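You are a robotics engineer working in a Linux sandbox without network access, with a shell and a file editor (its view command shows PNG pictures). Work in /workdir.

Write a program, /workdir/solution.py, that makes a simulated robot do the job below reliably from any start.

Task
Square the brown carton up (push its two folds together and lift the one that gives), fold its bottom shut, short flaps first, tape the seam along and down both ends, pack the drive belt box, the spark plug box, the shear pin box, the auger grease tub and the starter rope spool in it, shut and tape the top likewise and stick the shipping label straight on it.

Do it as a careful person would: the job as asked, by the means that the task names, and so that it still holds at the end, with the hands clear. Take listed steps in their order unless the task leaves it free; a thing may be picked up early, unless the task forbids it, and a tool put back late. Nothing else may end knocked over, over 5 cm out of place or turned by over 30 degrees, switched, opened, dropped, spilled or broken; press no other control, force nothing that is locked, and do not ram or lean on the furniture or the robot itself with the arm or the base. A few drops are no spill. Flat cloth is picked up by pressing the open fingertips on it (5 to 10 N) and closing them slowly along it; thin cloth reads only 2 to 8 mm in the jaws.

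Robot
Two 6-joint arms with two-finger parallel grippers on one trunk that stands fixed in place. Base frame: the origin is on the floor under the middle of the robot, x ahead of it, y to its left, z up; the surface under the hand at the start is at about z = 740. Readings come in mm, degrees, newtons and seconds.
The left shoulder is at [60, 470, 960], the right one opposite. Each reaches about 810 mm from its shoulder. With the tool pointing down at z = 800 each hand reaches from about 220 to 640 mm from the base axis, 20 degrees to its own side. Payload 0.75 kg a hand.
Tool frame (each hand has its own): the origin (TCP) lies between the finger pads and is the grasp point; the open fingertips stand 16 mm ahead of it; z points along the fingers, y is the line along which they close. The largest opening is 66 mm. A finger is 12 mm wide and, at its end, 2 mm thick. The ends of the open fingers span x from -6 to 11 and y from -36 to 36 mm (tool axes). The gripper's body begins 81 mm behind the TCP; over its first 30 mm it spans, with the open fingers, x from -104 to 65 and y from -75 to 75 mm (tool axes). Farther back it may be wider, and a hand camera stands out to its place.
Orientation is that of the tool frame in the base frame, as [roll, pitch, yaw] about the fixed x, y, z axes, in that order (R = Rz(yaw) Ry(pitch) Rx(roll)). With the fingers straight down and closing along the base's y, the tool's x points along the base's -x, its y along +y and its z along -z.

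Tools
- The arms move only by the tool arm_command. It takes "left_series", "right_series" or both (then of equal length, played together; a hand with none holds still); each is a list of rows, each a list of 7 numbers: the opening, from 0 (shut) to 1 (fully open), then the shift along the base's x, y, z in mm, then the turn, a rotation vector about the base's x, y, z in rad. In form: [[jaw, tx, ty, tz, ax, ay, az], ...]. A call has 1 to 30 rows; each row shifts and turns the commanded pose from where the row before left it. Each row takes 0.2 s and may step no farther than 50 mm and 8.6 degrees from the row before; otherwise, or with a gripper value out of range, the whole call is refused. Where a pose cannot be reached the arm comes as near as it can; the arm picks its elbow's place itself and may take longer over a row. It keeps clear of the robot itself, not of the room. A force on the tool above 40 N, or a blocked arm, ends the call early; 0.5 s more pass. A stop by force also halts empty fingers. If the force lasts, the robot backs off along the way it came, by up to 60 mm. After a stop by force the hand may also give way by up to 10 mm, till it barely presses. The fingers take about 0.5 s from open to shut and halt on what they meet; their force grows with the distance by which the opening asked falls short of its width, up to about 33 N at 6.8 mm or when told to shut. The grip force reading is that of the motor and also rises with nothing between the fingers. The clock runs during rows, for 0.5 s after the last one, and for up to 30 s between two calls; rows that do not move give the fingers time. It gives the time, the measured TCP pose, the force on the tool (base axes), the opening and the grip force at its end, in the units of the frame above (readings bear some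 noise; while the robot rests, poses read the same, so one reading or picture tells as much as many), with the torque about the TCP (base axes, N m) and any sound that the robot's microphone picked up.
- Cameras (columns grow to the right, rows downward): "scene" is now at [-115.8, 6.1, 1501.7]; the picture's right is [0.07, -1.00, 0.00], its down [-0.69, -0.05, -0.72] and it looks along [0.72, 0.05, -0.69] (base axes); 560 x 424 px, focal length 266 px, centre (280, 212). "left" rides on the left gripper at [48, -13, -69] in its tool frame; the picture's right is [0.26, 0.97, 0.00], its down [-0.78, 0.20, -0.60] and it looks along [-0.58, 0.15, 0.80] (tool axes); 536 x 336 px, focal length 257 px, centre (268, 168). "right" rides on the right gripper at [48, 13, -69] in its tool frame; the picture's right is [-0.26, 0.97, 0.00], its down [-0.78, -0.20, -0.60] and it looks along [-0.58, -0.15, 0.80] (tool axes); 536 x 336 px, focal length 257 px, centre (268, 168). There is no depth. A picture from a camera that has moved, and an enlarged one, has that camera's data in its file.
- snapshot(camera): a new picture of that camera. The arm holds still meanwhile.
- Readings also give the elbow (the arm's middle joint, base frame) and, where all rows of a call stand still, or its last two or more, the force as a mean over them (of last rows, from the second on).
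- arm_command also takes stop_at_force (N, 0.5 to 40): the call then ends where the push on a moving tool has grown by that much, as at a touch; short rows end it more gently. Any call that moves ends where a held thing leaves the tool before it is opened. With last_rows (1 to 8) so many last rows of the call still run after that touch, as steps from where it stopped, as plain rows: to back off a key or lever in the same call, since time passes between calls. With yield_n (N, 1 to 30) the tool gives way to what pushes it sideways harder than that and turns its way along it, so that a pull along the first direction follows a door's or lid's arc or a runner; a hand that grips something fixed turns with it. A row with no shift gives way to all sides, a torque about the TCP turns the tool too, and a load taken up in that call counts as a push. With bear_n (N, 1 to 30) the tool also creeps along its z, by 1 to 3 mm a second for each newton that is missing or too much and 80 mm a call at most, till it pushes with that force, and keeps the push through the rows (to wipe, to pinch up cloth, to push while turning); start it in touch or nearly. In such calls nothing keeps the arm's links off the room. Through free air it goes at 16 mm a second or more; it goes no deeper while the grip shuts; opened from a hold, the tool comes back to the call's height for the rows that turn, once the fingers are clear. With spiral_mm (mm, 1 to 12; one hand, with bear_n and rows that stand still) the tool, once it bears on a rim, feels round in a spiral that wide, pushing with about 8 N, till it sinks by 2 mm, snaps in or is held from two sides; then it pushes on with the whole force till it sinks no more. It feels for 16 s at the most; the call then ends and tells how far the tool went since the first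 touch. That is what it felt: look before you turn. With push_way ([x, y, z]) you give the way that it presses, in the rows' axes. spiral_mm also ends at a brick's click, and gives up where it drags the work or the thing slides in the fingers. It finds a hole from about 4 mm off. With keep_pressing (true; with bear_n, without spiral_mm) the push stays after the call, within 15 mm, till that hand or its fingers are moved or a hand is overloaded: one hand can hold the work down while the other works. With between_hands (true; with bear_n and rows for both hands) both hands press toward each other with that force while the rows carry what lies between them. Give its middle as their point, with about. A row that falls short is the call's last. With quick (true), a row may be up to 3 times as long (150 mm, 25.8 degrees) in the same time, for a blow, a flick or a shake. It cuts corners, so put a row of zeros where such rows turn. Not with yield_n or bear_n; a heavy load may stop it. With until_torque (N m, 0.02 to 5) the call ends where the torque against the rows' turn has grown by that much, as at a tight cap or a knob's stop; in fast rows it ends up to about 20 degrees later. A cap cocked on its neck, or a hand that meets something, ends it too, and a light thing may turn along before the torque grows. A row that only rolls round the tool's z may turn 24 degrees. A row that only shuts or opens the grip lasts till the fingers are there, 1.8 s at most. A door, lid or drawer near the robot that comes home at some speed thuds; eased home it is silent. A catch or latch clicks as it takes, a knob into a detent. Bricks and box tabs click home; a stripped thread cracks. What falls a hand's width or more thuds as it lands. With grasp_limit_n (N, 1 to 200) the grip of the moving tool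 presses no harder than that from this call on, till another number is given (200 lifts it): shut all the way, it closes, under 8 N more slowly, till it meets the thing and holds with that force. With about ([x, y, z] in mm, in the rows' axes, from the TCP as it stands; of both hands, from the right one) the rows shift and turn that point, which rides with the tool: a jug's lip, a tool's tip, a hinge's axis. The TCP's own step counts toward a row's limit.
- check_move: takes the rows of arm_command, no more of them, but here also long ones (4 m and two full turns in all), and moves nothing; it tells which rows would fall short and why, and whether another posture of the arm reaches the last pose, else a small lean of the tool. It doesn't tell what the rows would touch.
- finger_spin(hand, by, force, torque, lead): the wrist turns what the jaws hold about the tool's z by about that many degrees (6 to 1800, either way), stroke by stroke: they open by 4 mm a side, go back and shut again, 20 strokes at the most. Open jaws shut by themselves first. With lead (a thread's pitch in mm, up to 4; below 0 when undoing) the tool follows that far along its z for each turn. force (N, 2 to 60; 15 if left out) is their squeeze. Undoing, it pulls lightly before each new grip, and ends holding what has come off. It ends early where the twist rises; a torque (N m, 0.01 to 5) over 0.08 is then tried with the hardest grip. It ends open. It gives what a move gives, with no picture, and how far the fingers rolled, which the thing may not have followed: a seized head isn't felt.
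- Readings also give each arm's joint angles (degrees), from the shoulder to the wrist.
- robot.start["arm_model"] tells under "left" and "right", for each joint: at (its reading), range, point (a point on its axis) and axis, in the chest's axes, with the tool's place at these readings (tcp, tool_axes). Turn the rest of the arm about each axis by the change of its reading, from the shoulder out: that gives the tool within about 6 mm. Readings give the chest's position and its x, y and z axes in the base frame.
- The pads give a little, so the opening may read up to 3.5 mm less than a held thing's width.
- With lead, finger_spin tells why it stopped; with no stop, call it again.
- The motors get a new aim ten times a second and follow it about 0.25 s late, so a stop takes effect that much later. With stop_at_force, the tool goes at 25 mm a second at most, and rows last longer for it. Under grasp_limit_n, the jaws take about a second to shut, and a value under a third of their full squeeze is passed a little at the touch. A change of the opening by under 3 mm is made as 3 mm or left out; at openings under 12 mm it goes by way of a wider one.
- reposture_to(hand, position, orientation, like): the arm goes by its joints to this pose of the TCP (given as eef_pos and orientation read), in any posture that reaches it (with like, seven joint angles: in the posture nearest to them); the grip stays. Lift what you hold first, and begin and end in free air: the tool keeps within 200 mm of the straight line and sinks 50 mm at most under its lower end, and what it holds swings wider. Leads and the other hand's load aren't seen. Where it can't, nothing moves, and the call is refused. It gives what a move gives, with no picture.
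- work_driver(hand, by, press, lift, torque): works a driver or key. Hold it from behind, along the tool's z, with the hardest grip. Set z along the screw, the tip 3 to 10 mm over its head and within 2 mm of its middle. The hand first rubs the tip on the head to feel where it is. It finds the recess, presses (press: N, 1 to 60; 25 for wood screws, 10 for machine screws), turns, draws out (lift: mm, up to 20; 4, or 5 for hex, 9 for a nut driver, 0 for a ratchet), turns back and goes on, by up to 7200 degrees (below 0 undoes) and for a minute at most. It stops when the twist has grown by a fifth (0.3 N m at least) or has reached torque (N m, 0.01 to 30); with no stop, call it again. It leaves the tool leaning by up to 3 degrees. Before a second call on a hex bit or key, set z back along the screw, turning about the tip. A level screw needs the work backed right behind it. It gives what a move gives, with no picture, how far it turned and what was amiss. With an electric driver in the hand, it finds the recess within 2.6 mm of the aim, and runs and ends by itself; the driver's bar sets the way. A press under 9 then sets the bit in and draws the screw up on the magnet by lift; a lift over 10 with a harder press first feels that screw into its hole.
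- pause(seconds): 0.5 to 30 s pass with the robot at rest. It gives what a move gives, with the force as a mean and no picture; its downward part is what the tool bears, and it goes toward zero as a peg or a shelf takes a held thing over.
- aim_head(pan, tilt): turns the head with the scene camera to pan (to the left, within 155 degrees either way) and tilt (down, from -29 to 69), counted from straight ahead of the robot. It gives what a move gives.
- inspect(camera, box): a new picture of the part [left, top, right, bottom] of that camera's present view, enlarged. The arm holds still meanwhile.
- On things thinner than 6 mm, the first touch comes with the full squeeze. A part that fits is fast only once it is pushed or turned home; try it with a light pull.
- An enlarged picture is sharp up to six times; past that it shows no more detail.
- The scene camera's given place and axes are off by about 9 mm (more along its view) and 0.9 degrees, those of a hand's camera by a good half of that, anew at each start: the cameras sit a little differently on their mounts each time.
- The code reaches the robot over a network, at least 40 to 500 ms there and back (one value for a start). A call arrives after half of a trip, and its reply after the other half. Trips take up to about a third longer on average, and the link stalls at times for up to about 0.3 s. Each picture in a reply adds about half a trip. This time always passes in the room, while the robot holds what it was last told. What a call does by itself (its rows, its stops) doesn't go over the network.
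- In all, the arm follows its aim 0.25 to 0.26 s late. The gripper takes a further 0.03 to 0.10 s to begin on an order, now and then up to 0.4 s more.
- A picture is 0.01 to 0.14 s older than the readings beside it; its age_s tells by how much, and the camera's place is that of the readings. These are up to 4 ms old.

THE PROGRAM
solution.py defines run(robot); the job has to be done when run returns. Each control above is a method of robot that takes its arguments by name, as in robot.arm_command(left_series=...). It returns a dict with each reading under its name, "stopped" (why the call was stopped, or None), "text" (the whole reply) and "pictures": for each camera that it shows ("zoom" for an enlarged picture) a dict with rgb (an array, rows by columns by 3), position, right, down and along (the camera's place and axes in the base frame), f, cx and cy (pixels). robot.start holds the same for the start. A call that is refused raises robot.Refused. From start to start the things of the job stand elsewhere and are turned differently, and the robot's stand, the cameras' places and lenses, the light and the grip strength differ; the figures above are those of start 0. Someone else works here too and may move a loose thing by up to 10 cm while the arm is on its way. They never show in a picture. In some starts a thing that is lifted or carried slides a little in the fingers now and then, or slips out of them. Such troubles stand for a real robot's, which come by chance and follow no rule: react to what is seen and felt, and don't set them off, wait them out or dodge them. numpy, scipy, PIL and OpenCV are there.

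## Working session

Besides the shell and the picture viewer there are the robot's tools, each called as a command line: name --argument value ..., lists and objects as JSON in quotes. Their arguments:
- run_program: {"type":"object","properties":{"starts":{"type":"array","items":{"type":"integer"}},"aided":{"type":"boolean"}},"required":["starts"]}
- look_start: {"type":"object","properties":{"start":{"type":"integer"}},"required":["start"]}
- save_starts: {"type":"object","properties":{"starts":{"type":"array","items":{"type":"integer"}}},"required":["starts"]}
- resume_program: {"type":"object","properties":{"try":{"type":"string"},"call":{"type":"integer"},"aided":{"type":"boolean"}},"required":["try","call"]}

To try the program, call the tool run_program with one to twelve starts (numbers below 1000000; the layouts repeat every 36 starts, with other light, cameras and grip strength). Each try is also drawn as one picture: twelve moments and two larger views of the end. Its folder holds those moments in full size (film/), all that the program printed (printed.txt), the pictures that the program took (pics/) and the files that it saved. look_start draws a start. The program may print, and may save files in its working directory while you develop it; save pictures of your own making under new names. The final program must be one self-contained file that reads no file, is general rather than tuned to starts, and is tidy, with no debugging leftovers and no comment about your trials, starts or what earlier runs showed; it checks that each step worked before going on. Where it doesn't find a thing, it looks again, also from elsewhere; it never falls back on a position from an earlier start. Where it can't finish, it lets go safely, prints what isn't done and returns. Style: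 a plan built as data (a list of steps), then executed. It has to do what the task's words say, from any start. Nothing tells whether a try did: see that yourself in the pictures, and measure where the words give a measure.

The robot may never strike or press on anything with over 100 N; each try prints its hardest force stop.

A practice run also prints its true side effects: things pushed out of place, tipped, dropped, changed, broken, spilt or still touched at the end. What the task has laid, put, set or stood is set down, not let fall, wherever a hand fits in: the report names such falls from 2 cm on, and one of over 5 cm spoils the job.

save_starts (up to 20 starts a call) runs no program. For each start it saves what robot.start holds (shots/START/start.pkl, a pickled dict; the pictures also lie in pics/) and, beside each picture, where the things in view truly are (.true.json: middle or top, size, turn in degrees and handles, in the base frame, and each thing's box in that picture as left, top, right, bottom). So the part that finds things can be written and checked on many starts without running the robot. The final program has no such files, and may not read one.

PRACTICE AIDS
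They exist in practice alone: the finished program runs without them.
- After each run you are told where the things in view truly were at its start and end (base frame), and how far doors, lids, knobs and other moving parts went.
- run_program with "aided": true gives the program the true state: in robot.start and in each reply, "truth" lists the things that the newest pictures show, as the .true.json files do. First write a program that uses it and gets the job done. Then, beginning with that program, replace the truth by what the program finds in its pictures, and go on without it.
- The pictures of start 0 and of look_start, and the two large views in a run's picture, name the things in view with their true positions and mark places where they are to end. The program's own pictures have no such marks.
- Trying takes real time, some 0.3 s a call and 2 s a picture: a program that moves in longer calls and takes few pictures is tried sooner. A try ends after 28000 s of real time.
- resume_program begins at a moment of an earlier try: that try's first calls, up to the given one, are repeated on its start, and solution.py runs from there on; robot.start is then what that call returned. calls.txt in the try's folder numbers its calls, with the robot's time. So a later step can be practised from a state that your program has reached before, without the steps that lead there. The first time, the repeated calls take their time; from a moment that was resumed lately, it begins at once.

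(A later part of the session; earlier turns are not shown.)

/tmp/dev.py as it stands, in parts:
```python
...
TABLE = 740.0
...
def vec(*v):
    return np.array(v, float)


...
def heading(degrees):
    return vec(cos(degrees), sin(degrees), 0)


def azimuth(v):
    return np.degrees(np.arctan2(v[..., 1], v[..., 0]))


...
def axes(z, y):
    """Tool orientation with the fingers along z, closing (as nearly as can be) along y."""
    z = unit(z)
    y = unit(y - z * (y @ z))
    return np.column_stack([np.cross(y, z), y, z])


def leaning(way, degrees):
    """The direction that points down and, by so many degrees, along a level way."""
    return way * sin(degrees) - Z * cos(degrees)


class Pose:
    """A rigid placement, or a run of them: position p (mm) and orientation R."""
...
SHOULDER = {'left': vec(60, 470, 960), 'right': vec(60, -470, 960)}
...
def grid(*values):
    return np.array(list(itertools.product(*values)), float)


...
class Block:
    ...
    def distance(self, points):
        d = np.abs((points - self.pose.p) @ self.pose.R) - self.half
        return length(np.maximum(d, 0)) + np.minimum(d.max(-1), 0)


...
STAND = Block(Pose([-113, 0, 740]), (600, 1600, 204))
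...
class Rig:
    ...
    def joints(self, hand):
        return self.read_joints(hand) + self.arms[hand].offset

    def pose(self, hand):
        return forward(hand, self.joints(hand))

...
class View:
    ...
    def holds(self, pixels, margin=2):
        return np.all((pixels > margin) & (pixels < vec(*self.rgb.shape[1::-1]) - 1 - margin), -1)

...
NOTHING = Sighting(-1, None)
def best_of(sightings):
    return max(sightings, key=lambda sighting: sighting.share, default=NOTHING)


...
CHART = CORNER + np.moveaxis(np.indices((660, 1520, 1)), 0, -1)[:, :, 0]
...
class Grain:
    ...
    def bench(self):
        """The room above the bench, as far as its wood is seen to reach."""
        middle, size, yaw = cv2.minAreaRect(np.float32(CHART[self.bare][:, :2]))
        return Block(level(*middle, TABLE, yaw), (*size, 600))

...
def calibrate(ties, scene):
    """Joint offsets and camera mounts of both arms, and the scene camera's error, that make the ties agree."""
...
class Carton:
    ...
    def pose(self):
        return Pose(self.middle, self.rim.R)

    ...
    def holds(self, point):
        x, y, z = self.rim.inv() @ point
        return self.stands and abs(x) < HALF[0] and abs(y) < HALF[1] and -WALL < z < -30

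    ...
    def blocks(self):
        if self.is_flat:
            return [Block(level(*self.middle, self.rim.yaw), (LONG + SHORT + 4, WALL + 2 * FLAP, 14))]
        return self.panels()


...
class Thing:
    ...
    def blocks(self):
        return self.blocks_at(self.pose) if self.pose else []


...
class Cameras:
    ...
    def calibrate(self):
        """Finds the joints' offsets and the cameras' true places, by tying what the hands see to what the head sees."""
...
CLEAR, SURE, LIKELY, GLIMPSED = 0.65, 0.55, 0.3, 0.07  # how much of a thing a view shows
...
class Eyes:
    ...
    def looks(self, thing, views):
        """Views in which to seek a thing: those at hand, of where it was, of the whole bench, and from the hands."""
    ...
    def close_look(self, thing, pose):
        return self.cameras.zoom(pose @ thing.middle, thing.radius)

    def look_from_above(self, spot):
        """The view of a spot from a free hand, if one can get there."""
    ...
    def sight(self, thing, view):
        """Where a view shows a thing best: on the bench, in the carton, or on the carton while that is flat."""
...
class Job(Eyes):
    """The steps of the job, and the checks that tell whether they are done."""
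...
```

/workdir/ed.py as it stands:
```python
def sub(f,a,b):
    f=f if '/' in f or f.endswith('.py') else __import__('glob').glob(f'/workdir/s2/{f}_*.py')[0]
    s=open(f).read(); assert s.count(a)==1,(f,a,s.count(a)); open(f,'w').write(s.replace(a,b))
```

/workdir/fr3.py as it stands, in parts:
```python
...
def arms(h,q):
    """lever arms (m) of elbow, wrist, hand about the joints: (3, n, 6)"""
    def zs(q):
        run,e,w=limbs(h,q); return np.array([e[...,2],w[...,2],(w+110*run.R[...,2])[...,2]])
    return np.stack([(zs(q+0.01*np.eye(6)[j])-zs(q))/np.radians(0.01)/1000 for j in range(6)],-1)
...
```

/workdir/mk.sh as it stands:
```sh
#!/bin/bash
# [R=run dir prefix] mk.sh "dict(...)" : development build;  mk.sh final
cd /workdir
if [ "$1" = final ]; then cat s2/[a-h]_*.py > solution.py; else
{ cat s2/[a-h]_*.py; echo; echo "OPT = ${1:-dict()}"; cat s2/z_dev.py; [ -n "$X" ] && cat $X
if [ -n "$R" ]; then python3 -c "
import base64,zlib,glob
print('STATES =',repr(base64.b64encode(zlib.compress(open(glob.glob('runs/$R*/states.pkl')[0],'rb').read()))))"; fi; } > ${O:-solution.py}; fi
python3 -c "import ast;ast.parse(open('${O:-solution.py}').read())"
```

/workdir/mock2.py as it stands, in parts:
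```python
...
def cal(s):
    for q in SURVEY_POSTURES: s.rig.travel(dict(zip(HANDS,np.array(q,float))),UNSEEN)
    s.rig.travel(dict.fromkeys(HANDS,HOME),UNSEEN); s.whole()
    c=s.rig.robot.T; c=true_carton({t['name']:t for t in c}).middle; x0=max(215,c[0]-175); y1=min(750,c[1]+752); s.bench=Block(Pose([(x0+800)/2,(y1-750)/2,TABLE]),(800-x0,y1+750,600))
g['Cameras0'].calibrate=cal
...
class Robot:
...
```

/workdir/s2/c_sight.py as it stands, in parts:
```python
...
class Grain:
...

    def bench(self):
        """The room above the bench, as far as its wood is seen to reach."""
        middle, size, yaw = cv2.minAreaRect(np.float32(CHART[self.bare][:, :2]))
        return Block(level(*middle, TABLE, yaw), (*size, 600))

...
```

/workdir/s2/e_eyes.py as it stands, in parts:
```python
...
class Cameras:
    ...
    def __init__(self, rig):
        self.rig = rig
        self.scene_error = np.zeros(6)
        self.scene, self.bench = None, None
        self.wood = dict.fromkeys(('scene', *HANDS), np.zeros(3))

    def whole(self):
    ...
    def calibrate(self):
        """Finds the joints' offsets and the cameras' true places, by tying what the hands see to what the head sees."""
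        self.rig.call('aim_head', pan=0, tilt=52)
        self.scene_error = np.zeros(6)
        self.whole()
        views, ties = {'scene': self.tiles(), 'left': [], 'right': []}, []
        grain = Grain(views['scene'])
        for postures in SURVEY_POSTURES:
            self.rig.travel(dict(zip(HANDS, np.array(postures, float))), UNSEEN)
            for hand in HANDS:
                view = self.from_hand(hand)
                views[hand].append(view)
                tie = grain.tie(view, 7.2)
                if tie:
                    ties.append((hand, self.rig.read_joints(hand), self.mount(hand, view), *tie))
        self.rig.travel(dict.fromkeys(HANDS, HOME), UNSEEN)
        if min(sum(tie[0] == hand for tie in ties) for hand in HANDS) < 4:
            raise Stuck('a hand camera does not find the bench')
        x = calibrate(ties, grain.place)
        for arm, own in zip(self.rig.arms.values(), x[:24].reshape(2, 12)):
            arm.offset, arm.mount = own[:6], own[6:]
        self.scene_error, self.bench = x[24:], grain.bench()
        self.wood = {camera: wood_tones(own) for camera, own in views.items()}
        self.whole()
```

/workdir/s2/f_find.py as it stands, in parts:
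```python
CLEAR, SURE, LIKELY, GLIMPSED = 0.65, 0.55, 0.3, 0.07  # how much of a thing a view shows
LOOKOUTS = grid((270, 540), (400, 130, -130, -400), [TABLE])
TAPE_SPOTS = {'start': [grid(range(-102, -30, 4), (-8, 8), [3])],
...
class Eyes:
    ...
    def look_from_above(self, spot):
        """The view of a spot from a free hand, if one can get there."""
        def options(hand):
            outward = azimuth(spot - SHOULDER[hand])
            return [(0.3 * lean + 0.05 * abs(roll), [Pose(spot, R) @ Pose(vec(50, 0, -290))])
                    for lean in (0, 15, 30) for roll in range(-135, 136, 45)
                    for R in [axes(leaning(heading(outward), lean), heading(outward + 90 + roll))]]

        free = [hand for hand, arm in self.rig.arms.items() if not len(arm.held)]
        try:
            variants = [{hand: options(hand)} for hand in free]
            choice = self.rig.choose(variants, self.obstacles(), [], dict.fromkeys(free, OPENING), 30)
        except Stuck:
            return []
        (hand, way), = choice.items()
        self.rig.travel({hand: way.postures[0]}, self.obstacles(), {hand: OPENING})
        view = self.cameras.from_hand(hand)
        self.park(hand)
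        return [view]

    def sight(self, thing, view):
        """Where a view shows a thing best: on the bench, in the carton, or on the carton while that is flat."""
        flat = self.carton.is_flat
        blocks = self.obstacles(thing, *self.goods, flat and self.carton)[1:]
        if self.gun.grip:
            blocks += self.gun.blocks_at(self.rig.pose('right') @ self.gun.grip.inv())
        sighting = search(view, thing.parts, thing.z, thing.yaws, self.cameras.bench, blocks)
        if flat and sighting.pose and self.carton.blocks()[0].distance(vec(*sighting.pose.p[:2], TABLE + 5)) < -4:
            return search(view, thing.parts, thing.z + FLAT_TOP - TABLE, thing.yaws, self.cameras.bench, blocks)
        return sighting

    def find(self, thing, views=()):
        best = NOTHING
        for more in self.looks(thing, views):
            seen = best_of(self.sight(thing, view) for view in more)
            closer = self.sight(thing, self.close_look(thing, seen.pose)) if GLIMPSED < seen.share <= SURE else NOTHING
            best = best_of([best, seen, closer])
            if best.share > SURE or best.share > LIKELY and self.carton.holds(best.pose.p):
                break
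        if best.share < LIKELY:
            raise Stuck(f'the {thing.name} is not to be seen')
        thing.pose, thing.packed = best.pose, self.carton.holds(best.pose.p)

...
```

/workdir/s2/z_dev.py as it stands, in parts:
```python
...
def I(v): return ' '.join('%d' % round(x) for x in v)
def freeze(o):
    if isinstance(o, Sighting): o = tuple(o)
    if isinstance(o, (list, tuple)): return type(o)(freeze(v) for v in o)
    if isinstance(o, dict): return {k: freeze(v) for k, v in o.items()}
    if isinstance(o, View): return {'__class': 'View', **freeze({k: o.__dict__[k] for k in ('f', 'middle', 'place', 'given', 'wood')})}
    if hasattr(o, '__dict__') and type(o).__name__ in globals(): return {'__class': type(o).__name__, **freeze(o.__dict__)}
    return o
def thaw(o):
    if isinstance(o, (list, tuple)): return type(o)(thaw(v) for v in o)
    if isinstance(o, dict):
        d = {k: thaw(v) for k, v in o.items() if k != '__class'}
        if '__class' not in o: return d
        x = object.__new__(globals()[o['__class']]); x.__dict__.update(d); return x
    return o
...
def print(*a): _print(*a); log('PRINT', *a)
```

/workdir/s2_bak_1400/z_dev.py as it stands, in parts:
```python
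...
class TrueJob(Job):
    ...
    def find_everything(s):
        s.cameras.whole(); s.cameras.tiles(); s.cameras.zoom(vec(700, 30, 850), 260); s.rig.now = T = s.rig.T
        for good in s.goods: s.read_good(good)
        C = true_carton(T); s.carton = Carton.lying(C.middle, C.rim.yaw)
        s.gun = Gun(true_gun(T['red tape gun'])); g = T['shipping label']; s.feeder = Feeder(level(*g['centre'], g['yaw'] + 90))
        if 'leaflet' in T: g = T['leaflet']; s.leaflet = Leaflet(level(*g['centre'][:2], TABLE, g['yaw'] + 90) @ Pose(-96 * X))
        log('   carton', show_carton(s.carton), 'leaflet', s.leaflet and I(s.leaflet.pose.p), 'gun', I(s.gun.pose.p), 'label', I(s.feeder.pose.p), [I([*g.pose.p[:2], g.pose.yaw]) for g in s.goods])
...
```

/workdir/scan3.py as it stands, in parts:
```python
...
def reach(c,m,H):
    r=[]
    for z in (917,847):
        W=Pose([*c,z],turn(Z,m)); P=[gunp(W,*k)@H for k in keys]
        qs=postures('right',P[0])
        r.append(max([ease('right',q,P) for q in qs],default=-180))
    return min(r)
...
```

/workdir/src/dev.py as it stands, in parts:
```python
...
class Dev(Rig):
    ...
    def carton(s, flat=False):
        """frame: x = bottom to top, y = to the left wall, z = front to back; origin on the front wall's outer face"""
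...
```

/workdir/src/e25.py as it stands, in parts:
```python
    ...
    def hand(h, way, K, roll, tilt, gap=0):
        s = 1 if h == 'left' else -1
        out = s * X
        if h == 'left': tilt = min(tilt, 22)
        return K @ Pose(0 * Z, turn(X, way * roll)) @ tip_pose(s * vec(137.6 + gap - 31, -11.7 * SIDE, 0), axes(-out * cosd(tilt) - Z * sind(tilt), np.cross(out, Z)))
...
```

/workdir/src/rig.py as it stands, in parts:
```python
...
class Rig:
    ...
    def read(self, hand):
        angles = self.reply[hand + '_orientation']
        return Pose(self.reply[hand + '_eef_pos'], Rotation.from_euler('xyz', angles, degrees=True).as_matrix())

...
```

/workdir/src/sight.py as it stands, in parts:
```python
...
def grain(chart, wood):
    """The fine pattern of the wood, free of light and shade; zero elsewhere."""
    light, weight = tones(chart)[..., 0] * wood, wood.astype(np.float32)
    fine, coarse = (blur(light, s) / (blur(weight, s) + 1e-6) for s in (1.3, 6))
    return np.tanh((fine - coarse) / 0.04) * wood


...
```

View /tmp/a.png

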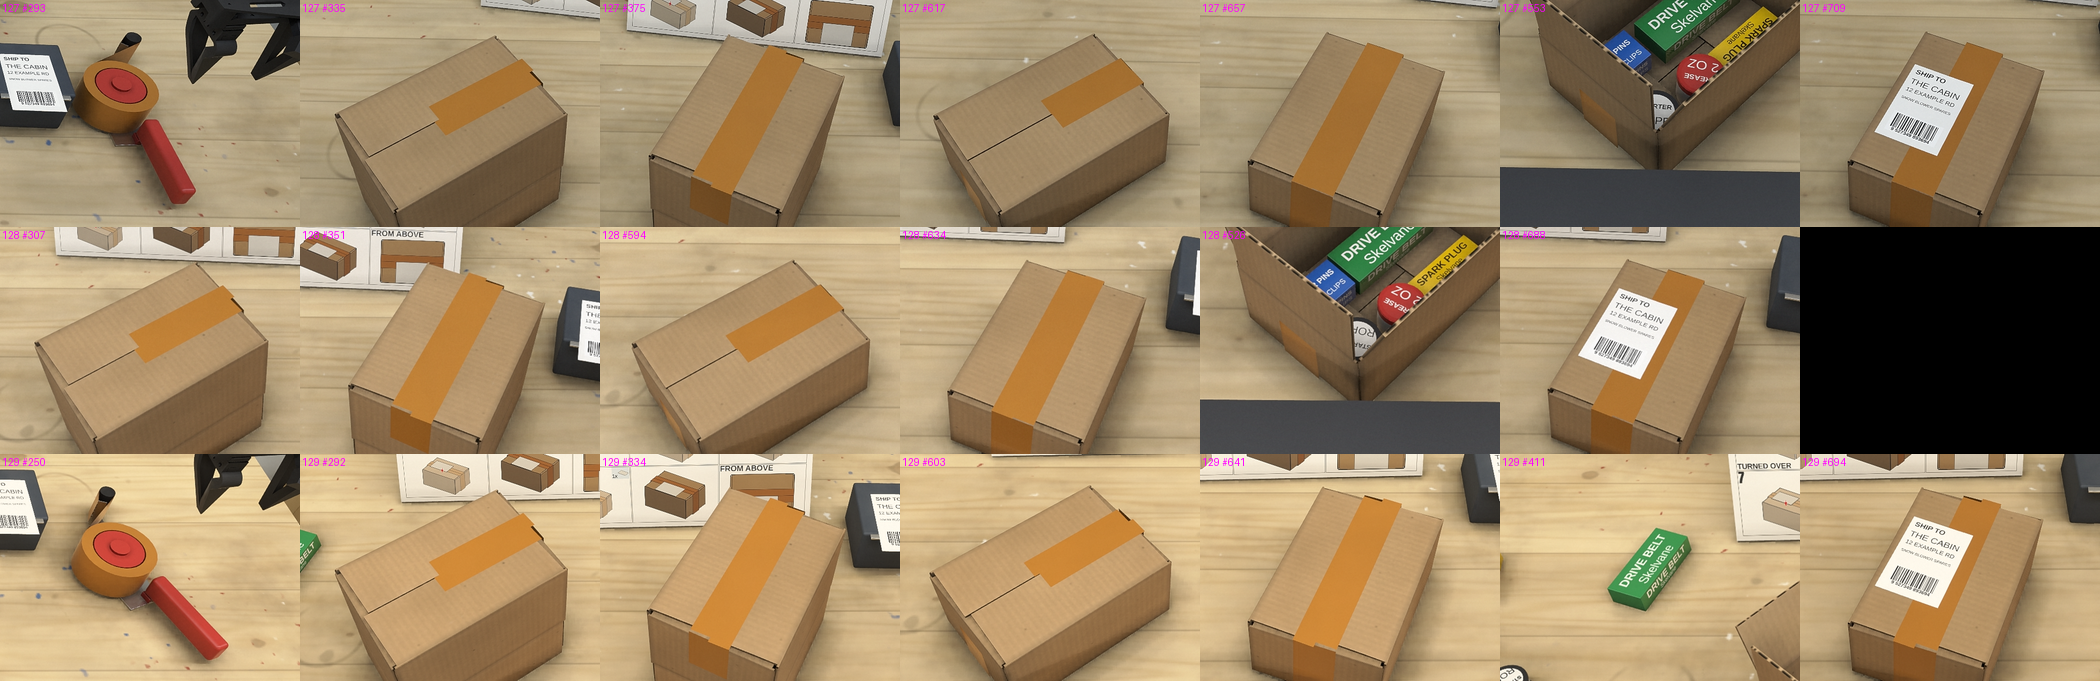

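```bash
cd /workdir; cp -r s2 s2_bak_097; cat > _e.py <<'E'
from ed import sub
sub('c','''    def bench(self):
        """The room above the bench, as far as its wood is seen to reach."""
        middle, size, yaw = cv2.minAreaRect(np.float32(CHART[self.bare][:, :2]))
''','''    def bench(self, nearer=0):
        """The room above the bench, as far as its wood is seen to reach and so many millimetres nearer."""
        wood = CHART[self.bare]
        middle, size, yaw = cv2.minAreaRect(np.float32(np.vstack([wood, wood - nearer * X])[:, :2]))
''')
sub('e','''        self.scene, self.bench = None, None
''','''        self.scene, self.bench = None, None
        self.field = None  # where things may lie: the bench, with the strip of it that the robot's stand can hide
''')
sub('e','''self.scene_error, self.bench = x[24:], grain.bench()''','''self.scene_error, self.bench, self.field = x[24:], grain.bench(), grain.bench(60)''')
sub('f','''LOOKOUTS = grid((270, 540), (400, 130, -130, -400), [TABLE])''','''LOOKOUTS = np.vstack([grid([230], range(450, -301, -150), [TABLE]), grid((380, 540), (400, 130, -130, -400), [TABLE])])''')
sub('f','''thing.z, thing.yaws, self.cameras.bench, blocks)''','''thing.z, thing.yaws, self.cameras.field, blocks)''')
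sub('f','''TABLE, thing.yaws, self.cameras.bench, blocks)''','''TABLE, thing.yaws, self.cameras.field, blocks)''')
sub('f','''    def find(self, thing, views=()):
        best = NOTHING
        for more in self.looks(thing, views):
            seen = best_of(self.sight(thing, view) for view in more)
            closer = self.sight(thing, self.close_look(thing, seen.pose)) if GLIMPSED < seen.share <= SURE else NOTHING
            best = best_of([best, seen, closer])
            if best.share > SURE or best.share > LIKELY and self.carton.holds(best.pose.p):
                break
''','''    def settles(self, sighting):
        """Whether a sighting is as good as can be had; little shows of what lies in the carton."""
        return sighting.share > SURE or sighting.share > LIKELY and self.carton.holds(sighting.pose.p)

    def follow_up(self, thing, seen):
        """Looks again at a thing that was only glimpsed: enlarged, and then from a hand."""
        if seen.share > GLIMPSED and not self.settles(seen):
            seen = best_of([seen, self.sight(thing, self.close_look(thing, seen.pose))])
            if not self.settles(seen):
                seen = best_of([seen, *(self.sight(thing, view) for view in self.look_from_above(seen.pose @ thing.middle))])
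        return seen

    def find(self, thing, views=()):
        best = NOTHING
        for more in self.looks(thing, views):
            best = best_of([best, self.follow_up(thing, best_of(self.sight(thing, view) for view in more))])
            if self.settles(best):
                break
''')
E
python3 _e.py; sed -i 's/s.bench=Block(Pose/s.field=s.bench=Block(Pose/' mock2.py; cat s2/z_dev.py
```

```text
# ================================================================ development harness
import pickle, time, base64, zlib, traceback
np.set_printoptions(precision=1, suppress=True, linewidth=220)
def log(*a):
    with open('log.txt', 'a') as f: _print(*a, file=f)
def I(v): return ' '.join('%d' % round(x) for x in v)
def freeze(o):
    if isinstance(o, Sighting): o = tuple(o)
    if isinstance(o, (list, tuple)): return type(o)(freeze(v) for v in o)
    if isinstance(o, dict): return {k: freeze(v) for k, v in o.items()}
    if isinstance(o, View): return {'__class': 'View', **freeze({k: o.__dict__[k] for k in ('f', 'middle', 'place', 'given', 'wood')})}
    if hasattr(o, '__dict__') and type(o).__name__ in globals(): return {'__class': type(o).__name__, **freeze(o.__dict__)}
    return o
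def thaw(o):
    if isinstance(o, (list, tuple)): return type(o)(thaw(v) for v in o)
    if isinstance(o, dict):
        d = {k: thaw(v) for k, v in o.items() if k != '__class'}
        if '__class' not in o: return d
        x = object.__new__(globals()[o['__class']]); x.__dict__.update(d); return x
    return o
SIDE_NAMES = ('left', 'front', 'right', 'back')
def true_carton(V, old=None):
    """V: name -> truth entry"""
    V = {k[13:]: t for k, t in V.items() if k.startswith('brown carton')}
    t = V['left wall']['now'] if 'left wall' in V else V['right wall']['now'] if 'right wall' in V else 180 - V['back wall']['now'] if 'back wall' in V else None
    if t is None: return None
    C = Carton(Pose(0 * Z), t, [np.nan] * 4, [np.nan] * 4); a, b = [], []
    for s, n in enumerate(SIDE_NAMES):
        k = '' if n == 'front' else n + ' wall'
        if k in V: a.append(C.wall(s) @ (-WALL / 2 * Z)); b.append(V[k]['centre'])
        for far, e in ((False, 'bottom'), (True, 'top')):
            f = V.get(f'{n} {e} flap')
            if f:
                (C.far_flaps if far else C.flaps)[s] = f['now']; F = C.flap(s, f['now'], far)
                a += [F.p, F @ (38 * Z), F @ (50 * X), F @ (-50 * X)]; b += [f['pivot'], f['centre'], vec(*f['pivot']) + 50 * unit(f['axis']), vec(*f['pivot']) - 50 * unit(f['axis'])]
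    if len(a) < 4: return None
    a, b = np.array(a), np.array(b, float)
    R = Rotation.align_vectors(b - b.mean(0), a - a.mean(0))[0].as_matrix(); C.rim = Pose(b.mean(0) - R @ a.mean(0), R)
    if R[2, 2] < -0.8: C = C.from_other_end()
    if C.stands: C = C.facing_left()
    return C
def true_gun(g, s0=None):
    c, h = vec(*g['centre']), vec(*g['handles'][0])
    if s0 is None:
        R = turn(Z, g['yaw']); return Pose(c + R @ vec(141.5, -50.5, 0), R)
    d = unit(c - h); w = unit(np.cross(d, s0)); t = np.cross(w, d)
    R = np.column_stack([d, t, w]) @ turn(Z, -np.degrees(np.arctan2(17.4, 93)))
    return Pose(c + R @ vec(141.5, -50.5, 0), R)
def show_carton(C):
    if C is None: return 'none'
    return f"{I(C.rim.p if C.stands else C.middle)} m{C.rim.yaw:.0f} t{C.shear:.0f} up{C.rim.R[2,2]:.2f} fl {C.flaps.round()} far {C.far_flaps.round()}"
class DevRig(Rig):
    def __init__(s, robot):
        Rig0.__init__(s, robot); s.n = OPT.get('call0', 0); s.T = {}; s.hist = []; s.shown = None; s.now = {}; s.tag = ''
    def call(s, name, **kw):
        r = Rig0.call(s, name, **kw); s.n += 1
        s.now = {t['name']: t for t in r.get('truth', [])}; s.T.update(s.now)
        s.hist.append((s.n, name, s.tag, {k: v for k, v in r.items() if k not in ('pictures', 'arm_model', 'text')}))
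        if r.get('stopped') or 'out of reach' in r['text']: log('   !!', r['text'].split('\n')[0][:250], r.get('stopped'))
        return r
    def drive(s, tracks, push):
        heard = len(s.sounds)
        try: Rig0.drive(s, tracks, push)
        finally:
            o = f"  #{s.n}"
            for h, t in tracks.items():
                m = s.tip(h); o += f" |{h[0]} {I(m)} e {I(m - forward(h, t[-1]) @ (TIP * Z))} F {I(s.reply[h + '_contact_force'])} w{s.width(h):.0f}"
            if 'MOCK' not in globals() and s.now:
                try: w = show_carton(true_carton(s.now))
                except Exception: w = '?'
                if w != s.shown: o += ' || ' + w
                s.shown = w
            log(o, s.sounds[heard:] * ('MOCK' not in globals()))
Rig0, Rig = Rig, DevRig
class DevCameras(Cameras):
    taken = []
    def zoom(s, *a):
        v = Cameras0.zoom(s, *a); s.keep('scene', v); return v
    def whole(s):
        v = Cameras0.whole(s); s.keep('whole', v); return v
    def from_hand(s, h):
        v = Cameras0.from_hand(s, h); s.keep(h, v); return v
    def keep(s, cam, v):
        if 'MOCK' not in globals():
            s.taken.append(dict(cam=cam, n=s.rig.n, f=v.f, middle=v.middle, wood=v.wood, place=(v.place.p, v.place.R), given=(v.given.p, v.given.R), png=cv2.imencode('.png', v.rgb, [cv2.IMWRITE_PNG_COMPRESSION, 1])[1], truth=s.rig.now))
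Cameras0, Cameras = Cameras, DevCameras
def beliefs(job): return freeze({k: v for k, v in job.__dict__.items() if k not in ('rig', 'cameras')})
DEPTH = [0]
def record(name, report=None):
    method = getattr(Job, name)
    def wrapper(s, *a):
        t0 = time.process_time(); DEPTH[0] += 1; result = 'STUCK'
        args = [('good', s.goods.index(x)) if isinstance(x, Good) else len(x) if isinstance(x, list) else ('thing', type(x).__name__) if isinstance(x, (Carton, Thing)) else x for x in a]
        rec = dict(kind=name, args=args, tag=s.rig.tag, before=beliefs(s), arms=freeze(s.rig.arms), reply={k: v for k, v in s.rig.reply.items() if k not in ('pictures', 'arm_model', 'text', 'truth')})
        try:
            result = method(s, *a); return result
        finally:
            DEPTH[0] -= 1
            try:
                if report: log(f'   {name} #{s.rig.n} {time.process_time() - t0:.1f}s', 'STUCK' * (isinstance(result, str)), report(s, result, rec, *a))
            except Exception: log('   report failed', name, traceback.format_exc()[-200:])
            if not DEPTH[0] and 'MOCK' not in globals():
                rec.update(views=list(s.cameras.taken), after=beliefs(s), T=dict(s.rig.T), result=freeze(result), scene_error=s.cameras.scene_error, wood=s.cameras.wood); s.cameras.taken.clear()
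                with open('looks.pkl', 'ab') as f: pickle.dump(rec, f)
    wrapper.__name__ = name
    setattr(Job, name, wrapper); PLAN[:] = [p._replace(do=wrapper) if p.do is method else p for p in PLAN]
def true_pose(s, thing):
    t = s.rig.T.get({'tape gun': 'red tape gun', 'label': 'shipping label'}.get(thing.name, thing.name))
    return t and (true_gun(t) if thing is s.gun else level(*t['centre'], t['yaw'] + 90 * (thing is s.feeder)))
def show_thing(s, thing):
    P, T = thing.pose, true_pose(s, thing)
    return f"{thing.name} {P and I([*P.p, P.yaw])}" + (f" err {I([*(P.p - T.p), wrap(P.yaw - T.yaw, 180) * (len(thing.yaws) > 1)])}" if P and T else '')
SHARES = []
def noting(cls, name):
    method = getattr(cls, name)
    def wrapper(s, *a):
        r = method(s, *a); SHARES.append(r.share if isinstance(r, Sighting) else r); return r
    setattr(cls, name, wrapper)
noting(Eyes, 'sight'); noting(Eyes, 'fit_carton')
def shares():
    o = 'q ' + ' '.join('%.2f' % q for q in SHARES); SHARES.clear(); return o
def report_carton(s, result, rec):
    T = true_carton(s.rig.now); E = thaw(rec['before']['carton'])
    return f"{shares()} {show_carton(s.carton).split(' far')[0]} | expected {show_carton(E).split(' far')[0]}" + (f" | true {show_carton(T).split(' far')[0]}" if T else '')
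def report_grip(s, result, rec):
    g = s.gun.grip; o = f"{g.p} droop {np.degrees(np.arcsin(g.R[0, 2])):.0f}"
    if 'red tape gun' in s.rig.now:
        P = s.rig.pose('right'); T = true_gun(s.rig.now['red tape gun'], -P.R[:, 1]); o += f" roller err {I((P @ g.inv()).p - T.p)}"
    return o
def install():
    record('calibrate', lambda s, *a: f"{[a.offset for a in s.rig.arms.values()]} {s.cameras.scene_error} bench {I(s.cameras.bench.corners().min(0)[:2])} {I(s.cameras.bench.corners().max(0)[:2])} wood {[np.round(100 * w) for w in s.cameras.wood.values()]}")
    record('find_everything', lambda s, *a: f"leaflet {s.leaflet.pose and I([*s.leaflet.pose.p, s.leaflet.pose.yaw])} true {s.rig.T.get('leaflet', {}).get('centre')}")
    record('find_things')
    record('find', lambda s, result, rec, thing, *a: f"{shares()} {show_thing(s, thing)} {'PACKED' * bool(getattr(thing, 'packed', 0))}")
    record('find_carton', report_carton)
    record('check_place', lambda s, result, rec, thing, hand: f"{type(thing).__name__} {'' if thing is s.carton else show_thing(s, thing)}")
    record('find_gun_in_hand', report_grip)
    record('shows_in_carton', lambda s, result, rec, thing: f'{result} {show_thing(s, thing)}')
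    record('find_label_in_hand', lambda s, result, *a: f'{s.feeder.grip and s.feeder.grip.p} skew {s.feeder.grip and azimuth(s.feeder.grip.R[:, 2])}')
    record('tape_lies', lambda s, result, *a: result)
    record('label_waits', lambda s, result, *a: result)
    record('find_label', lambda s, result, *a: f"{result and I([*result.p, result.yaw])} true {s.rig.now.get('shipping label')}")
def run(robot):
    if not DEPTH[1:]: install(); DEPTH.append(1)
    job = Job(robot); first = 0; states = {}; t0 = time.time()
    if 'STATES' in globals():
        S = pickle.loads(zlib.decompress(base64.b64decode(STATES))); t = min(S, key=lambda t: abs(t - robot.start['clock']))
        first, job.rig.n, b, arms, (job.cameras.scene_error, job.cameras.wood, bench), job.rig.T, scene = S[t]; job.cameras.bench = thaw(bench); job.__dict__.update(thaw(b)); job.rig.arms = thaw(arms); log('resumed', t, robot.start['clock'])
        first = [p.title for p in PLAN].index(first[0], max(0, first[1] - 4)); states = {k: v for k, v in S.items() if k < t}
        job.cameras.scene = thaw(scene); job.cameras.scene.rgb = np.zeros((424, 560, 3), np.uint8)
    try:
        for i, step in list(enumerate(PLAN))[first:]:
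            if step.title == OPT.get('until'):
                if 'experiment' in globals(): experiment(job)
                break
            job.rig.tag = step.title; log(f"== {i} {step.title} #{job.rig.n} t{job.rig.reply['clock']:.0f} real {time.time() - t0:.0f}")
            states[job.rig.reply['clock']] = ((step.title, i), job.rig.n, beliefs(job), freeze(job.rig.arms), (job.cameras.scene_error, job.cameras.wood, freeze(job.cameras.bench)), dict(job.rig.T), freeze(job.cameras.scene))
            if not carry_out(job, step): print('NOT DONE', step.title); attempt('let go', job.let_go); break
        else: print('ALL DONE')
    except Exception:
        e = traceback.format_exc(); log(e); print('CRASH in', job.rig.tag, e[-300:])
    finally:
        pickle.dump(states, open('states.pkl', 'wb')); pickle.dump(job.rig.hist, open('hist.pkl', 'wb')); log(f"end #{job.rig.n} t{job.rig.reply['clock']:.0f} real {time.time() - t0:.0f}")
_print = print
def print(*a): _print(*a); log('PRINT', *a)
```

```bash
cd /workdir; cat > _e.py <<'E'
from ed import sub
sub('f','''        """The view of a spot from a free hand, if one can get there."""
        def options(hand):
            outward = azimuth(spot - SHOULDER[hand])
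            return [(0.3 * lean + 0.05 * abs(roll), [Pose(spot, R) @ Pose(vec(50, 0, -290))])
                    for lean in (0, 15, 30) for roll in range(-135, 136, 45)
                    for R in [axes(leaning(heading(outward), lean), heading(outward + 90 + roll))]]

        free = [hand for hand, arm in self.rig.arms.items() if not len(arm.held)]
        try:
            variants = [{hand: options(hand)} for hand in free]
            choice''','''        """The view of a spot from a free hand, if one can get there, with as little as can be in the line of sight."""
        def option(hand, lean, roll):
            outward = azimuth(spot - SHOULDER[hand])
            pose = Pose(spot, axes(leaning(heading(outward), lean), heading(outward + 90 + roll))) @ Pose(vec(50, 0, -290))
            line = np.linspace(spot, pose @ HAND_CAMERA, 30)[3:]
            room = min(30, *(block.distance(line).min() for block in (STAND, *self.carton.blocks())))
            return 0.3 * lean + 0.05 * abs(roll) - room, [pose]

        free = [hand for hand, arm in self.rig.arms.items() if not len(arm.held)]
        variants = [{hand: [option(hand, lean, roll) for lean in (0, 15, 30) for roll in range(-135, 136, 45)]}
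                    for hand in free]
        try:
            choice''')
sub('f','''LOOKOUTS =''','''HAND_CAMERA = vec(48, 0, -69)  # in the tool's axes
LOOKOUTS =''')
import re
s=open('s2/z_dev.py').read()
s=s.replace("job.cameras.bench = thaw(bench);","job.cameras.bench, job.cameras.field = thaw(bench);").replace("freeze(job.cameras.bench))","freeze((job.cameras.bench, job.cameras.field)))")
open('s2/z_dev.py','w').write(s)
E
python3 _e.py; cat > _t.py <<'E'
import sys; sys.argv=['x']
exec(open('mock2.py').read().split("if __name__")[0])
os.makedirs('/tmp/mock/t',exist_ok=True)
for k in (18,28):
    os.chdir('/workdir'); r=Robot(k); os.chdir('/tmp/mock/t'); open('log.txt','w').close()
    job=Job(r); job.rig.T={t['name']:t for t in r.T}; job.calibrate(); job.find_everything()
    for spot in [job.goods[2].pose.p,*LOOKOUTS]:
        t=time.time(); seen=[]
        old=job.cameras.from_hand
        def fh(h): seen.append((h,I(job.rig.pose(h)@HAND_CAMERA),I(job.rig.joints(h)))); return old(h)
        job.cameras.from_hand=fh
        job.look_from_above(spot); job.cameras.from_hand=old
        print(k,I(spot),seen,round(time.time()-t,1))
E
python3 _t.py
```

```text
18 218 47 754 [('left', '259 136 1113', '65 11 78 0 90 -50')] 0.1
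18 230 450 740 [('left', '241 547 1099', '-10 -35 127 0 88 -106')] 0.1
18 230 300 740 [('left', '230 398 1099', '35 -29 123 0 86 -55')] 0.1
18 230 150 740 [('left', '184 237 1099', '62 -9 105 0 83 0')] 0.1
18 230 0 740 [('left', '197 92 1099', '70 18 71 0 91 0')] 0.1
18 230 -150 740 [('right', '184 -237 1099', '62 -9 105 0 83 0')] 0.1
18 230 -300 740 [('right', '230 -398 1099', '35 -29 123 0 86 -55')] 0.1
18 380 400 740 [('left', '284 421 1099', '12 -15 112 0 83 0')] 0.0
18 380 130 740 [('left', '313 201 1099', '47 11 81 0 88 0')] 0.0
18 380 -130 740 [('right', '313 -201 1099', '47 11 81 0 88 0')] 0.0
18 380 -400 740 [('right', '284 -421 1099', '12 -15 112 0 83 0')] 0.0
18 540 400 740 [('left', '443 414 1099', '8 15 76 0 89 0')] 0.0
18 540 130 740 [('left', '387 238 1061', '35 11 87 0 67 0')] 0.0
18 540 -130 740 [('right', '387 -238 1061', '35 11 87 0 67 0')] 0.1
18 540 -400 740 [('right', '443 -414 1099', '8 15 76 0 89 0')] 0.0
28 232 370 754 [('left', '207 465 1113', '18 -37 125 0 92 -57')] 0.1
28 230 450 740 [('left', '241 547 1099', '-10 -35 127 0 88 -106')] 0.1
28 230 300 740 [('left', '230 398 1099', '35 -29 123 0 86 -55')] 0.1
28 230 150 740 [('left', '184 237 1099', '62 -9 105 0 83 0')] 0.1
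28 230 0 740 [('left', '197 92 1099', '70 18 71 0 91 0')] 0.1
28 230 -150 740 [('right', '184 -237 1099', '62 -9 105 0 83 0')] 0.1
28 230 -300 740 [('right', '230 -398 1099', '35 -29 123 0 86 -55')] 0.1
28 380 400 740 [('left', '284 421 1099', '12 -15 112 0 83 0')] 0.0
28 380 130 740 [('left', '313 201 1099', '47 11 81 0 88 0')] 0.1
28 380 -130 740 [('right', '313 -201 1099', '47 11 81 0 88 0')] 0.1
28 380 -400 740 [('right', '284 -421 1099', '12 -15 112 0 83 0')] 0.0
28 540 400 740 [('left', '443 414 1099', '8 15 76 0 89 0')] 0.0
28 540 130 740 [('left', '387 238 1061', '35 11 87 0 67 0')] 0.1
28 540 -130 740 [('right', '387 -238 1061', '35 11 87 0 67 0')] 0.0
28 540 -400 740 [('right', '443 -414 1099', '8 15 76 0 89 0')] 0.0
```

```bash
cd /workdir; ./mk.sh "dict(until='square the carton up')"
```

```text
(no output)
```

run_program --starts '[162,167,169,170,171,172,173,175,176,177,178,179]' --aided true

```text
start 162: the program ran to its end; ended at 953 s after 560 calls; force stops 0; side effects: none; picture: runs/098_start162/film.png
truly, at the start (base frame, mm): brown carton middle [431.0, -11.0, 742.0], turned -82.0 degrees; drive belt box middle [271.0, 302.0, 753.0], turned 99.0 degrees; brown carton inside top [387.0, -18.0, 818.0], turned -82.0 degrees; spark plug box middle [483.0, 262.0, 752.0], turned -173.0 degrees; shear pin box middle [218.0, 47.0, 754.0], turned 82.0 degrees; auger grease tub middle [596.0, -55.0, 758.0], turned 33.0 degrees; starter rope spool middle [365.0, 240.0, 755.0], turned 125.0 degrees; shipping label middle [567.0, -380.0, 815.0], turned -88.0 degrees; brown carton left wall middle [426.0, 23.0, 748.0], turned to 2.0 degrees (shut 90.0, open 0.0); brown carton left bottom flap middle [342.0, 11.0, 748.0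], turned to 0.0 degrees (shut 90.0, open 0.0); brown carton left top flap middle [510.0, 36.0, 748.0], turned to 0.0 degrees (shut 90.0, open 0.0); brown carton back bottom flap middle [365.0, -172.0, 751.0], turned to 0.0 degrees (shut 90.0, open 0.0); brown carton front bottom flap middle [343.0, -24.0, 742.0], turned to 0.0 degrees (shut 90.0, open 0.0); brown carton front top flap middle [519.0, 2.0, 742.0], turned to 0.0 degrees (shut 90.0, open 0.0); brown carton back wall middle [453.0, -160.0, 751.0], turned to 178.0 degrees (shut 90.0, open 0.0); brown carton back top flap middle [541.0, -147.0, 751.0], turned to 0.0 degrees (shut 90.0, open 0.0)
truly, at the end (base frame, mm): brown carton middle [374.0, 118.0, 742.0], turned -88.0 degrees; drive belt box middle [431.0, 545.0, 753.0], turned -169.0 degrees; brown carton inside top [330.0, 116.0, 818.0], turned -88.0 degrees; spark plug box middle [593.0, 544.0, 752.0], turned -175.0 degrees; shear pin box middle [320.0, 429.0, 754.0], turned -6.0 degrees; auger grease tub middle [433.0, 428.0, 758.0], turned 120.0 degrees; starter rope spool middle [294.0, 546.0, 755.0], turned -178.0 degrees; shipping label middle [567.0, -380.0, 815.0], turned -88.0 degrees; red tape gun middle [483.0, -531.0, 769.0], turned -10.0 degrees; label feeder middle [593.0, -379.0, 777.0], turned -88.0 degrees; brown carton left wall middle [373.0, 153.0, 748.0], turned to 2.0 degrees (shut 90.0, open 0.0); brown carton left bottom flap middle [288.0, 150.0, 748.0], turned to 0.0 degrees (shut 90.0, open 0.0); brown carton left top flap middle [458.0, 156.0, 748.0], turned to 0.0 degrees (shut 90.0, open 0.0); brown carton front bottom flap middle [285.0, 114.0, 742.0], turned to 0.2 degrees (shut 90.0, open 0.0); brown carton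 front top flap middle [463.0, 121.0, 742.0], turned to 0.0 degrees (shut 90.0, open 0.0)
truly, parts that move: brown carton left wall turns from 90 (shut) to 0 (open) degrees: 2 at the start, 2 to 2 on the way, 2 at the end; brown carton left bottom flap turns from 90 (shut) to 0 (open) degrees: 0 at the start, 0 to 0 on the way, 0 at the end; brown carton left top flap turns from 90 (shut) to 0 (open) degrees: 0 at the start, 0 to 0 on the way, 0 at the end; brown carton back bottom flap turns from 90 (shut) to 0 (open) degrees: 0 at the start, 0 to 0 on the way, 0 at the end; brown carton front bottom flap turns from 90 (shut) to 0 (open) degrees: 0 at the start, 0 to 0.2 on the way, 0.2 at the end; brown carton front top flap turns from 90 (shut) to 0 (open) degrees: 0 at the start, 0 to 0 on the way, 0 at the end; brown carton back wall turns from 90 (shut) to 0 (open) degrees: 178 at the start, 178 to 178 on the way, 178 at the end; brown carton back top flap turns from 90 (shut) to 0 (open) degrees: 0 at the start, 0 to 0 on the way, 0 at the end
Trouble as I make room for the carton: no good can be reached.
Trouble as I make room for the carton: the shear pin box seems to have been moved.
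Trouble as I make room for the carton: no good can be reached.
Trouble as I make room for the carton: the shear pin box seems to have been moved.
Trouble as I make room for the carton: no good can be reached.
Trouble as I make room for the carton: no good can be reached.

start 167: the program ran to its end; ended at 282 s after 158 calls; force stops 0; side effects: none; picture: runs/098_start167/film.png
truly, at the start (base frame, mm): drive belt box middle [260.0, 209.0, 753.0], turned -97.0 degrees; brown carton inside top [246.0, -48.0, 818.0], turned -74.0 degrees; spark plug box middle [400.0, 164.0, 752.0], turned -137.0 degrees; shear pin box middle [538.0, 169.0, 754.0], turned -107.0 degrees; auger grease tub middle [591.0, 7.0, 758.0], turned -153.0 degrees; starter rope spool middle [445.0, 372.0, 755.0], turned -148.0 degrees; shipping label middle [508.0, -327.0, 815.0], turned -126.0 degrees; brown carton back wall middle [330.0, -180.0, 751.0], turned to 178.0 degrees (shut 90.0, open 0.0); brown carton back top flap middle [415.0, -156.0, 751.0], turned to 0.0 degrees (shut 90.0, open 0.0); brown carton left wall middle [279.0, -2.0, 748.0], turned to 2.0 degrees (shut 90.0, open 0.0); brown carton front top flap middle [374.0, -12.0, 742.0], turned to 0.0 degrees (shut 90.0, open 0.0); brown carton left top flap middle [361.0, 21.0, 748.0], turned to 0.0 degrees (shut 90.0, open 0.0); brown carton back bottom flap middle [244.0, -204.0, 751.0], turned to 0.0 degrees (shut 90.0, open 0.0); brown carton left bottom flap middle [197.0, -25.0, 748.0], turned to 0.0 degrees (shut 90.0, open 0.0); label feeder middle [529.0, -342.0, 777.0], turned -126.0 degrees
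truly, at the end (base frame, mm): brown carton middle [360.0, 112.0, 742.0], turned -88.0 degrees; drive belt box middle [429.0, 542.0, 753.0], turned 12.0 degrees; brown carton inside top [315.0, 111.0, 818.0], turned -88.0 degrees; spark plug box middle [513.0, 448.0, 752.0], turned 179.0 degrees; shear pin box middle [572.0, 539.0, 754.0], turned 8.0 degrees; auger grease tub middle [347.0, 425.0, 758.0], turned -101.0 degrees; starter rope spool middle [445.0, 372.0, 755.0], turned -148.0 degrees; shipping label middle [508.0, -327.0, 815.0], turned -126.0 degrees; red tape gun middle [398.0, -533.0, 769.0], turned -7.0 degrees; label feeder middle [529.0, -342.0, 777.0], turned -126.0 degrees; brown carton left wall middle [359.0, 147.0, 748.0], turned to 2.0 degrees (shut 90.0, open 0.0); brown carton left top flap middle [444.0, 150.0, 748.0], turned to 0.0 degrees (shut 90.0, open 0.0); brown carton left bottom flap middle [274.0, 145.0, 748.0], turned to 0.0 degrees (shut 90.0, open 0.0); brown carton front top flap middle [448.0, 115.0, 742.0], turned to 0.1 degrees (shut 90.0, open 0.0); brown carton front bottom flap middle [271.0, 110.0, 742.0], turned to 0.2 degrees (shut 90.0, open 0.0)
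truly, parts that move: brown carton back wall turns from 90 (shut) to 0 (open) degrees: 178 at the start, 178 to 178 on the way, 178 at the end; brown carton back top flap turns from 90 (shut) to 0 (open) degrees: 0 at the start, 0 to 0 on the way, 0 at the end; brown carton left wall turns from 90 (shut) to 0 (open) degrees: 2 at the start, 2 to 2 on the way, 2 at the end; brown carton front top flap turns from 90 (shut) to 0 (open) degrees: 0 at the start, 0 to 0.1 on the way, 0.1 at the end; brown carton left top flap turns from 90 (shut) to 0 (open) degrees: 0 at the start, 0 to 0 on the way, 0 at the end; brown carton back bottom flap turns from 90 (shut) to 0 (open) degrees: 0 at the start, 0 to 0 on the way, 0 at the end; brown carton left bottom flap turns from 90 (shut) to 0 (open) degrees: 0 at the start, 0 to 0 on the way, 0 at the end; brown carton front bottom flap turns from 90 (shut) to 0 (open) degrees: 0 at the start, 0 to 0.2 on the way, 0.2 at the end
Trouble as I make room for the carton: the drive belt box has slipped out.

start 169: the program ran to its end; ended at 210 s after 129 calls; force stops 0; side effects: none; picture: runs/098_start169/film.png
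truly, at the start (base frame, mm): drive belt box middle [506.0, 413.0, 753.0], turned -163.0 degrees; brown carton inside top [280.0, 125.0, 818.0], turned -64.0 degrees; spark plug box middle [354.0, 330.0, 752.0], turned -163.0 degrees; shear pin box middle [258.0, 322.0, 754.0], turned -16.0 degrees; auger grease tub middle [530.0, 243.0, 758.0], turned -173.0 degrees; starter rope spool middle [373.0, 468.0, 755.0], turned -52.0 degrees; shipping label middle [581.0, -237.0, 815.0], turned -72.0 degrees; brown carton back bottom flap middle [305.0, -29.0, 751.0], turned to 0.0 degrees (shut 90.0, open 0.0); brown carton front bottom flap middle [240.0, 106.0, 742.0], turned to 0.0 degrees (shut 90.0, open 0.0); brown carton back wall middle [385.0, 9.0, 751.0], turned to 178.0 degrees (shut 90.0, open 0.0); brown carton left bottom flap middle [228.0, 139.0, 748.0], turned to 0.0 degrees (shut 90.0, open 0.0); brown carton left wall middle [305.0, 176.0, 748.0], turned to 2.0 degrees (shut 90.0, open 0.0); brown carton back top flap middle [465.0, 48.0, 751.0], turned to 0.0 degrees (shut 90.0, open 0.0); brown carton front top flap middle [400.0, 183.0, 742.0], turned to 0.0 degrees (shut 90.0, open 0.0); brown carton left top flap middle [381.0, 213.0, 748.0], turned to 0.0 degrees (shut 90.0, open 0.0)
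truly, at the end (base frame, mm): brown carton middle [365.0, 121.0, 742.0], turned -86.0 degrees; drive belt box middle [506.0, 413.0, 753.0], turned -163.0 degrees; brown carton inside top [321.0, 117.0, 818.0], turned -86.0 degrees; spark plug box middle [445.0, 549.0, 752.0], turned -170.0 degrees; shear pin box middle [311.0, 551.0, 754.0], turned 17.0 degrees; auger grease tub middle [571.0, 551.0, 758.0], turned -127.0 degrees; starter rope spool middle [373.0, 468.0, 755.0], turned -52.0 degrees; shipping label middle [581.0, -237.0, 815.0], turned -72.0 degrees; red tape gun middle [401.0, -397.0, 769.0], turned -2.0 degrees; brown carton left wall middle [363.0, 156.0, 748.0], turned to 2.0 degrees (shut 90.0, open 0.0); brown carton left top flap middle [448.0, 162.0, 748.0], turned to 0.0 degrees (shut 90.0, open 0.0); brown carton left bottom flap middle [278.0, 150.0, 748.0], turned to 0.0 degrees (shut 90.0, open 0.0); label feeder middle [605.0, -229.0, 777.0], turned -72.0 degrees
truly, parts that move: brown carton back bottom flap turns from 90 (shut) to 0 (open) degrees: 0 at the start, 0 to 0.4 on the way, 0.4 at the end; brown carton front bottom flap turns from 90 (shut) to 0 (open) degrees: 0 at the start, 0 to 0 on the way, 0 at the end; brown carton back wall turns from 90 (shut) to 0 (open) degrees: 178 at the start, 178 to 178 on the way, 178 at the end; brown carton left bottom flap turns from 90 (shut) to 0 (open) degrees: 0 at the start, 0 to 0 on the way, 0 at the end; brown carton left wall turns from 90 (shut) to 0 (open) degrees: 2 at the start, 2 to 2 on the way, 2 at the end; brown carton back top flap turns from 90 (shut) to 0 (open) degrees: 0 at the start, 0 to 0 on the way, 0 at the end; brown carton front top flap turns from 90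 (shut) to 0 (open) degrees: 0 at the start, 0 to 0 on the way, 0 at the end; brown carton left top flap turns from 90 (shut) to 0 (open) degrees: 0 at the start, 0 to 0 on the way, 0 at the end
Trouble as I make room for the carton: the jaws have missed the auger grease tub.

start 170: the program ran to its end; ended at 259 s after 165 calls; force stops 0; side effects: none; picture: runs/098_start170/film.png
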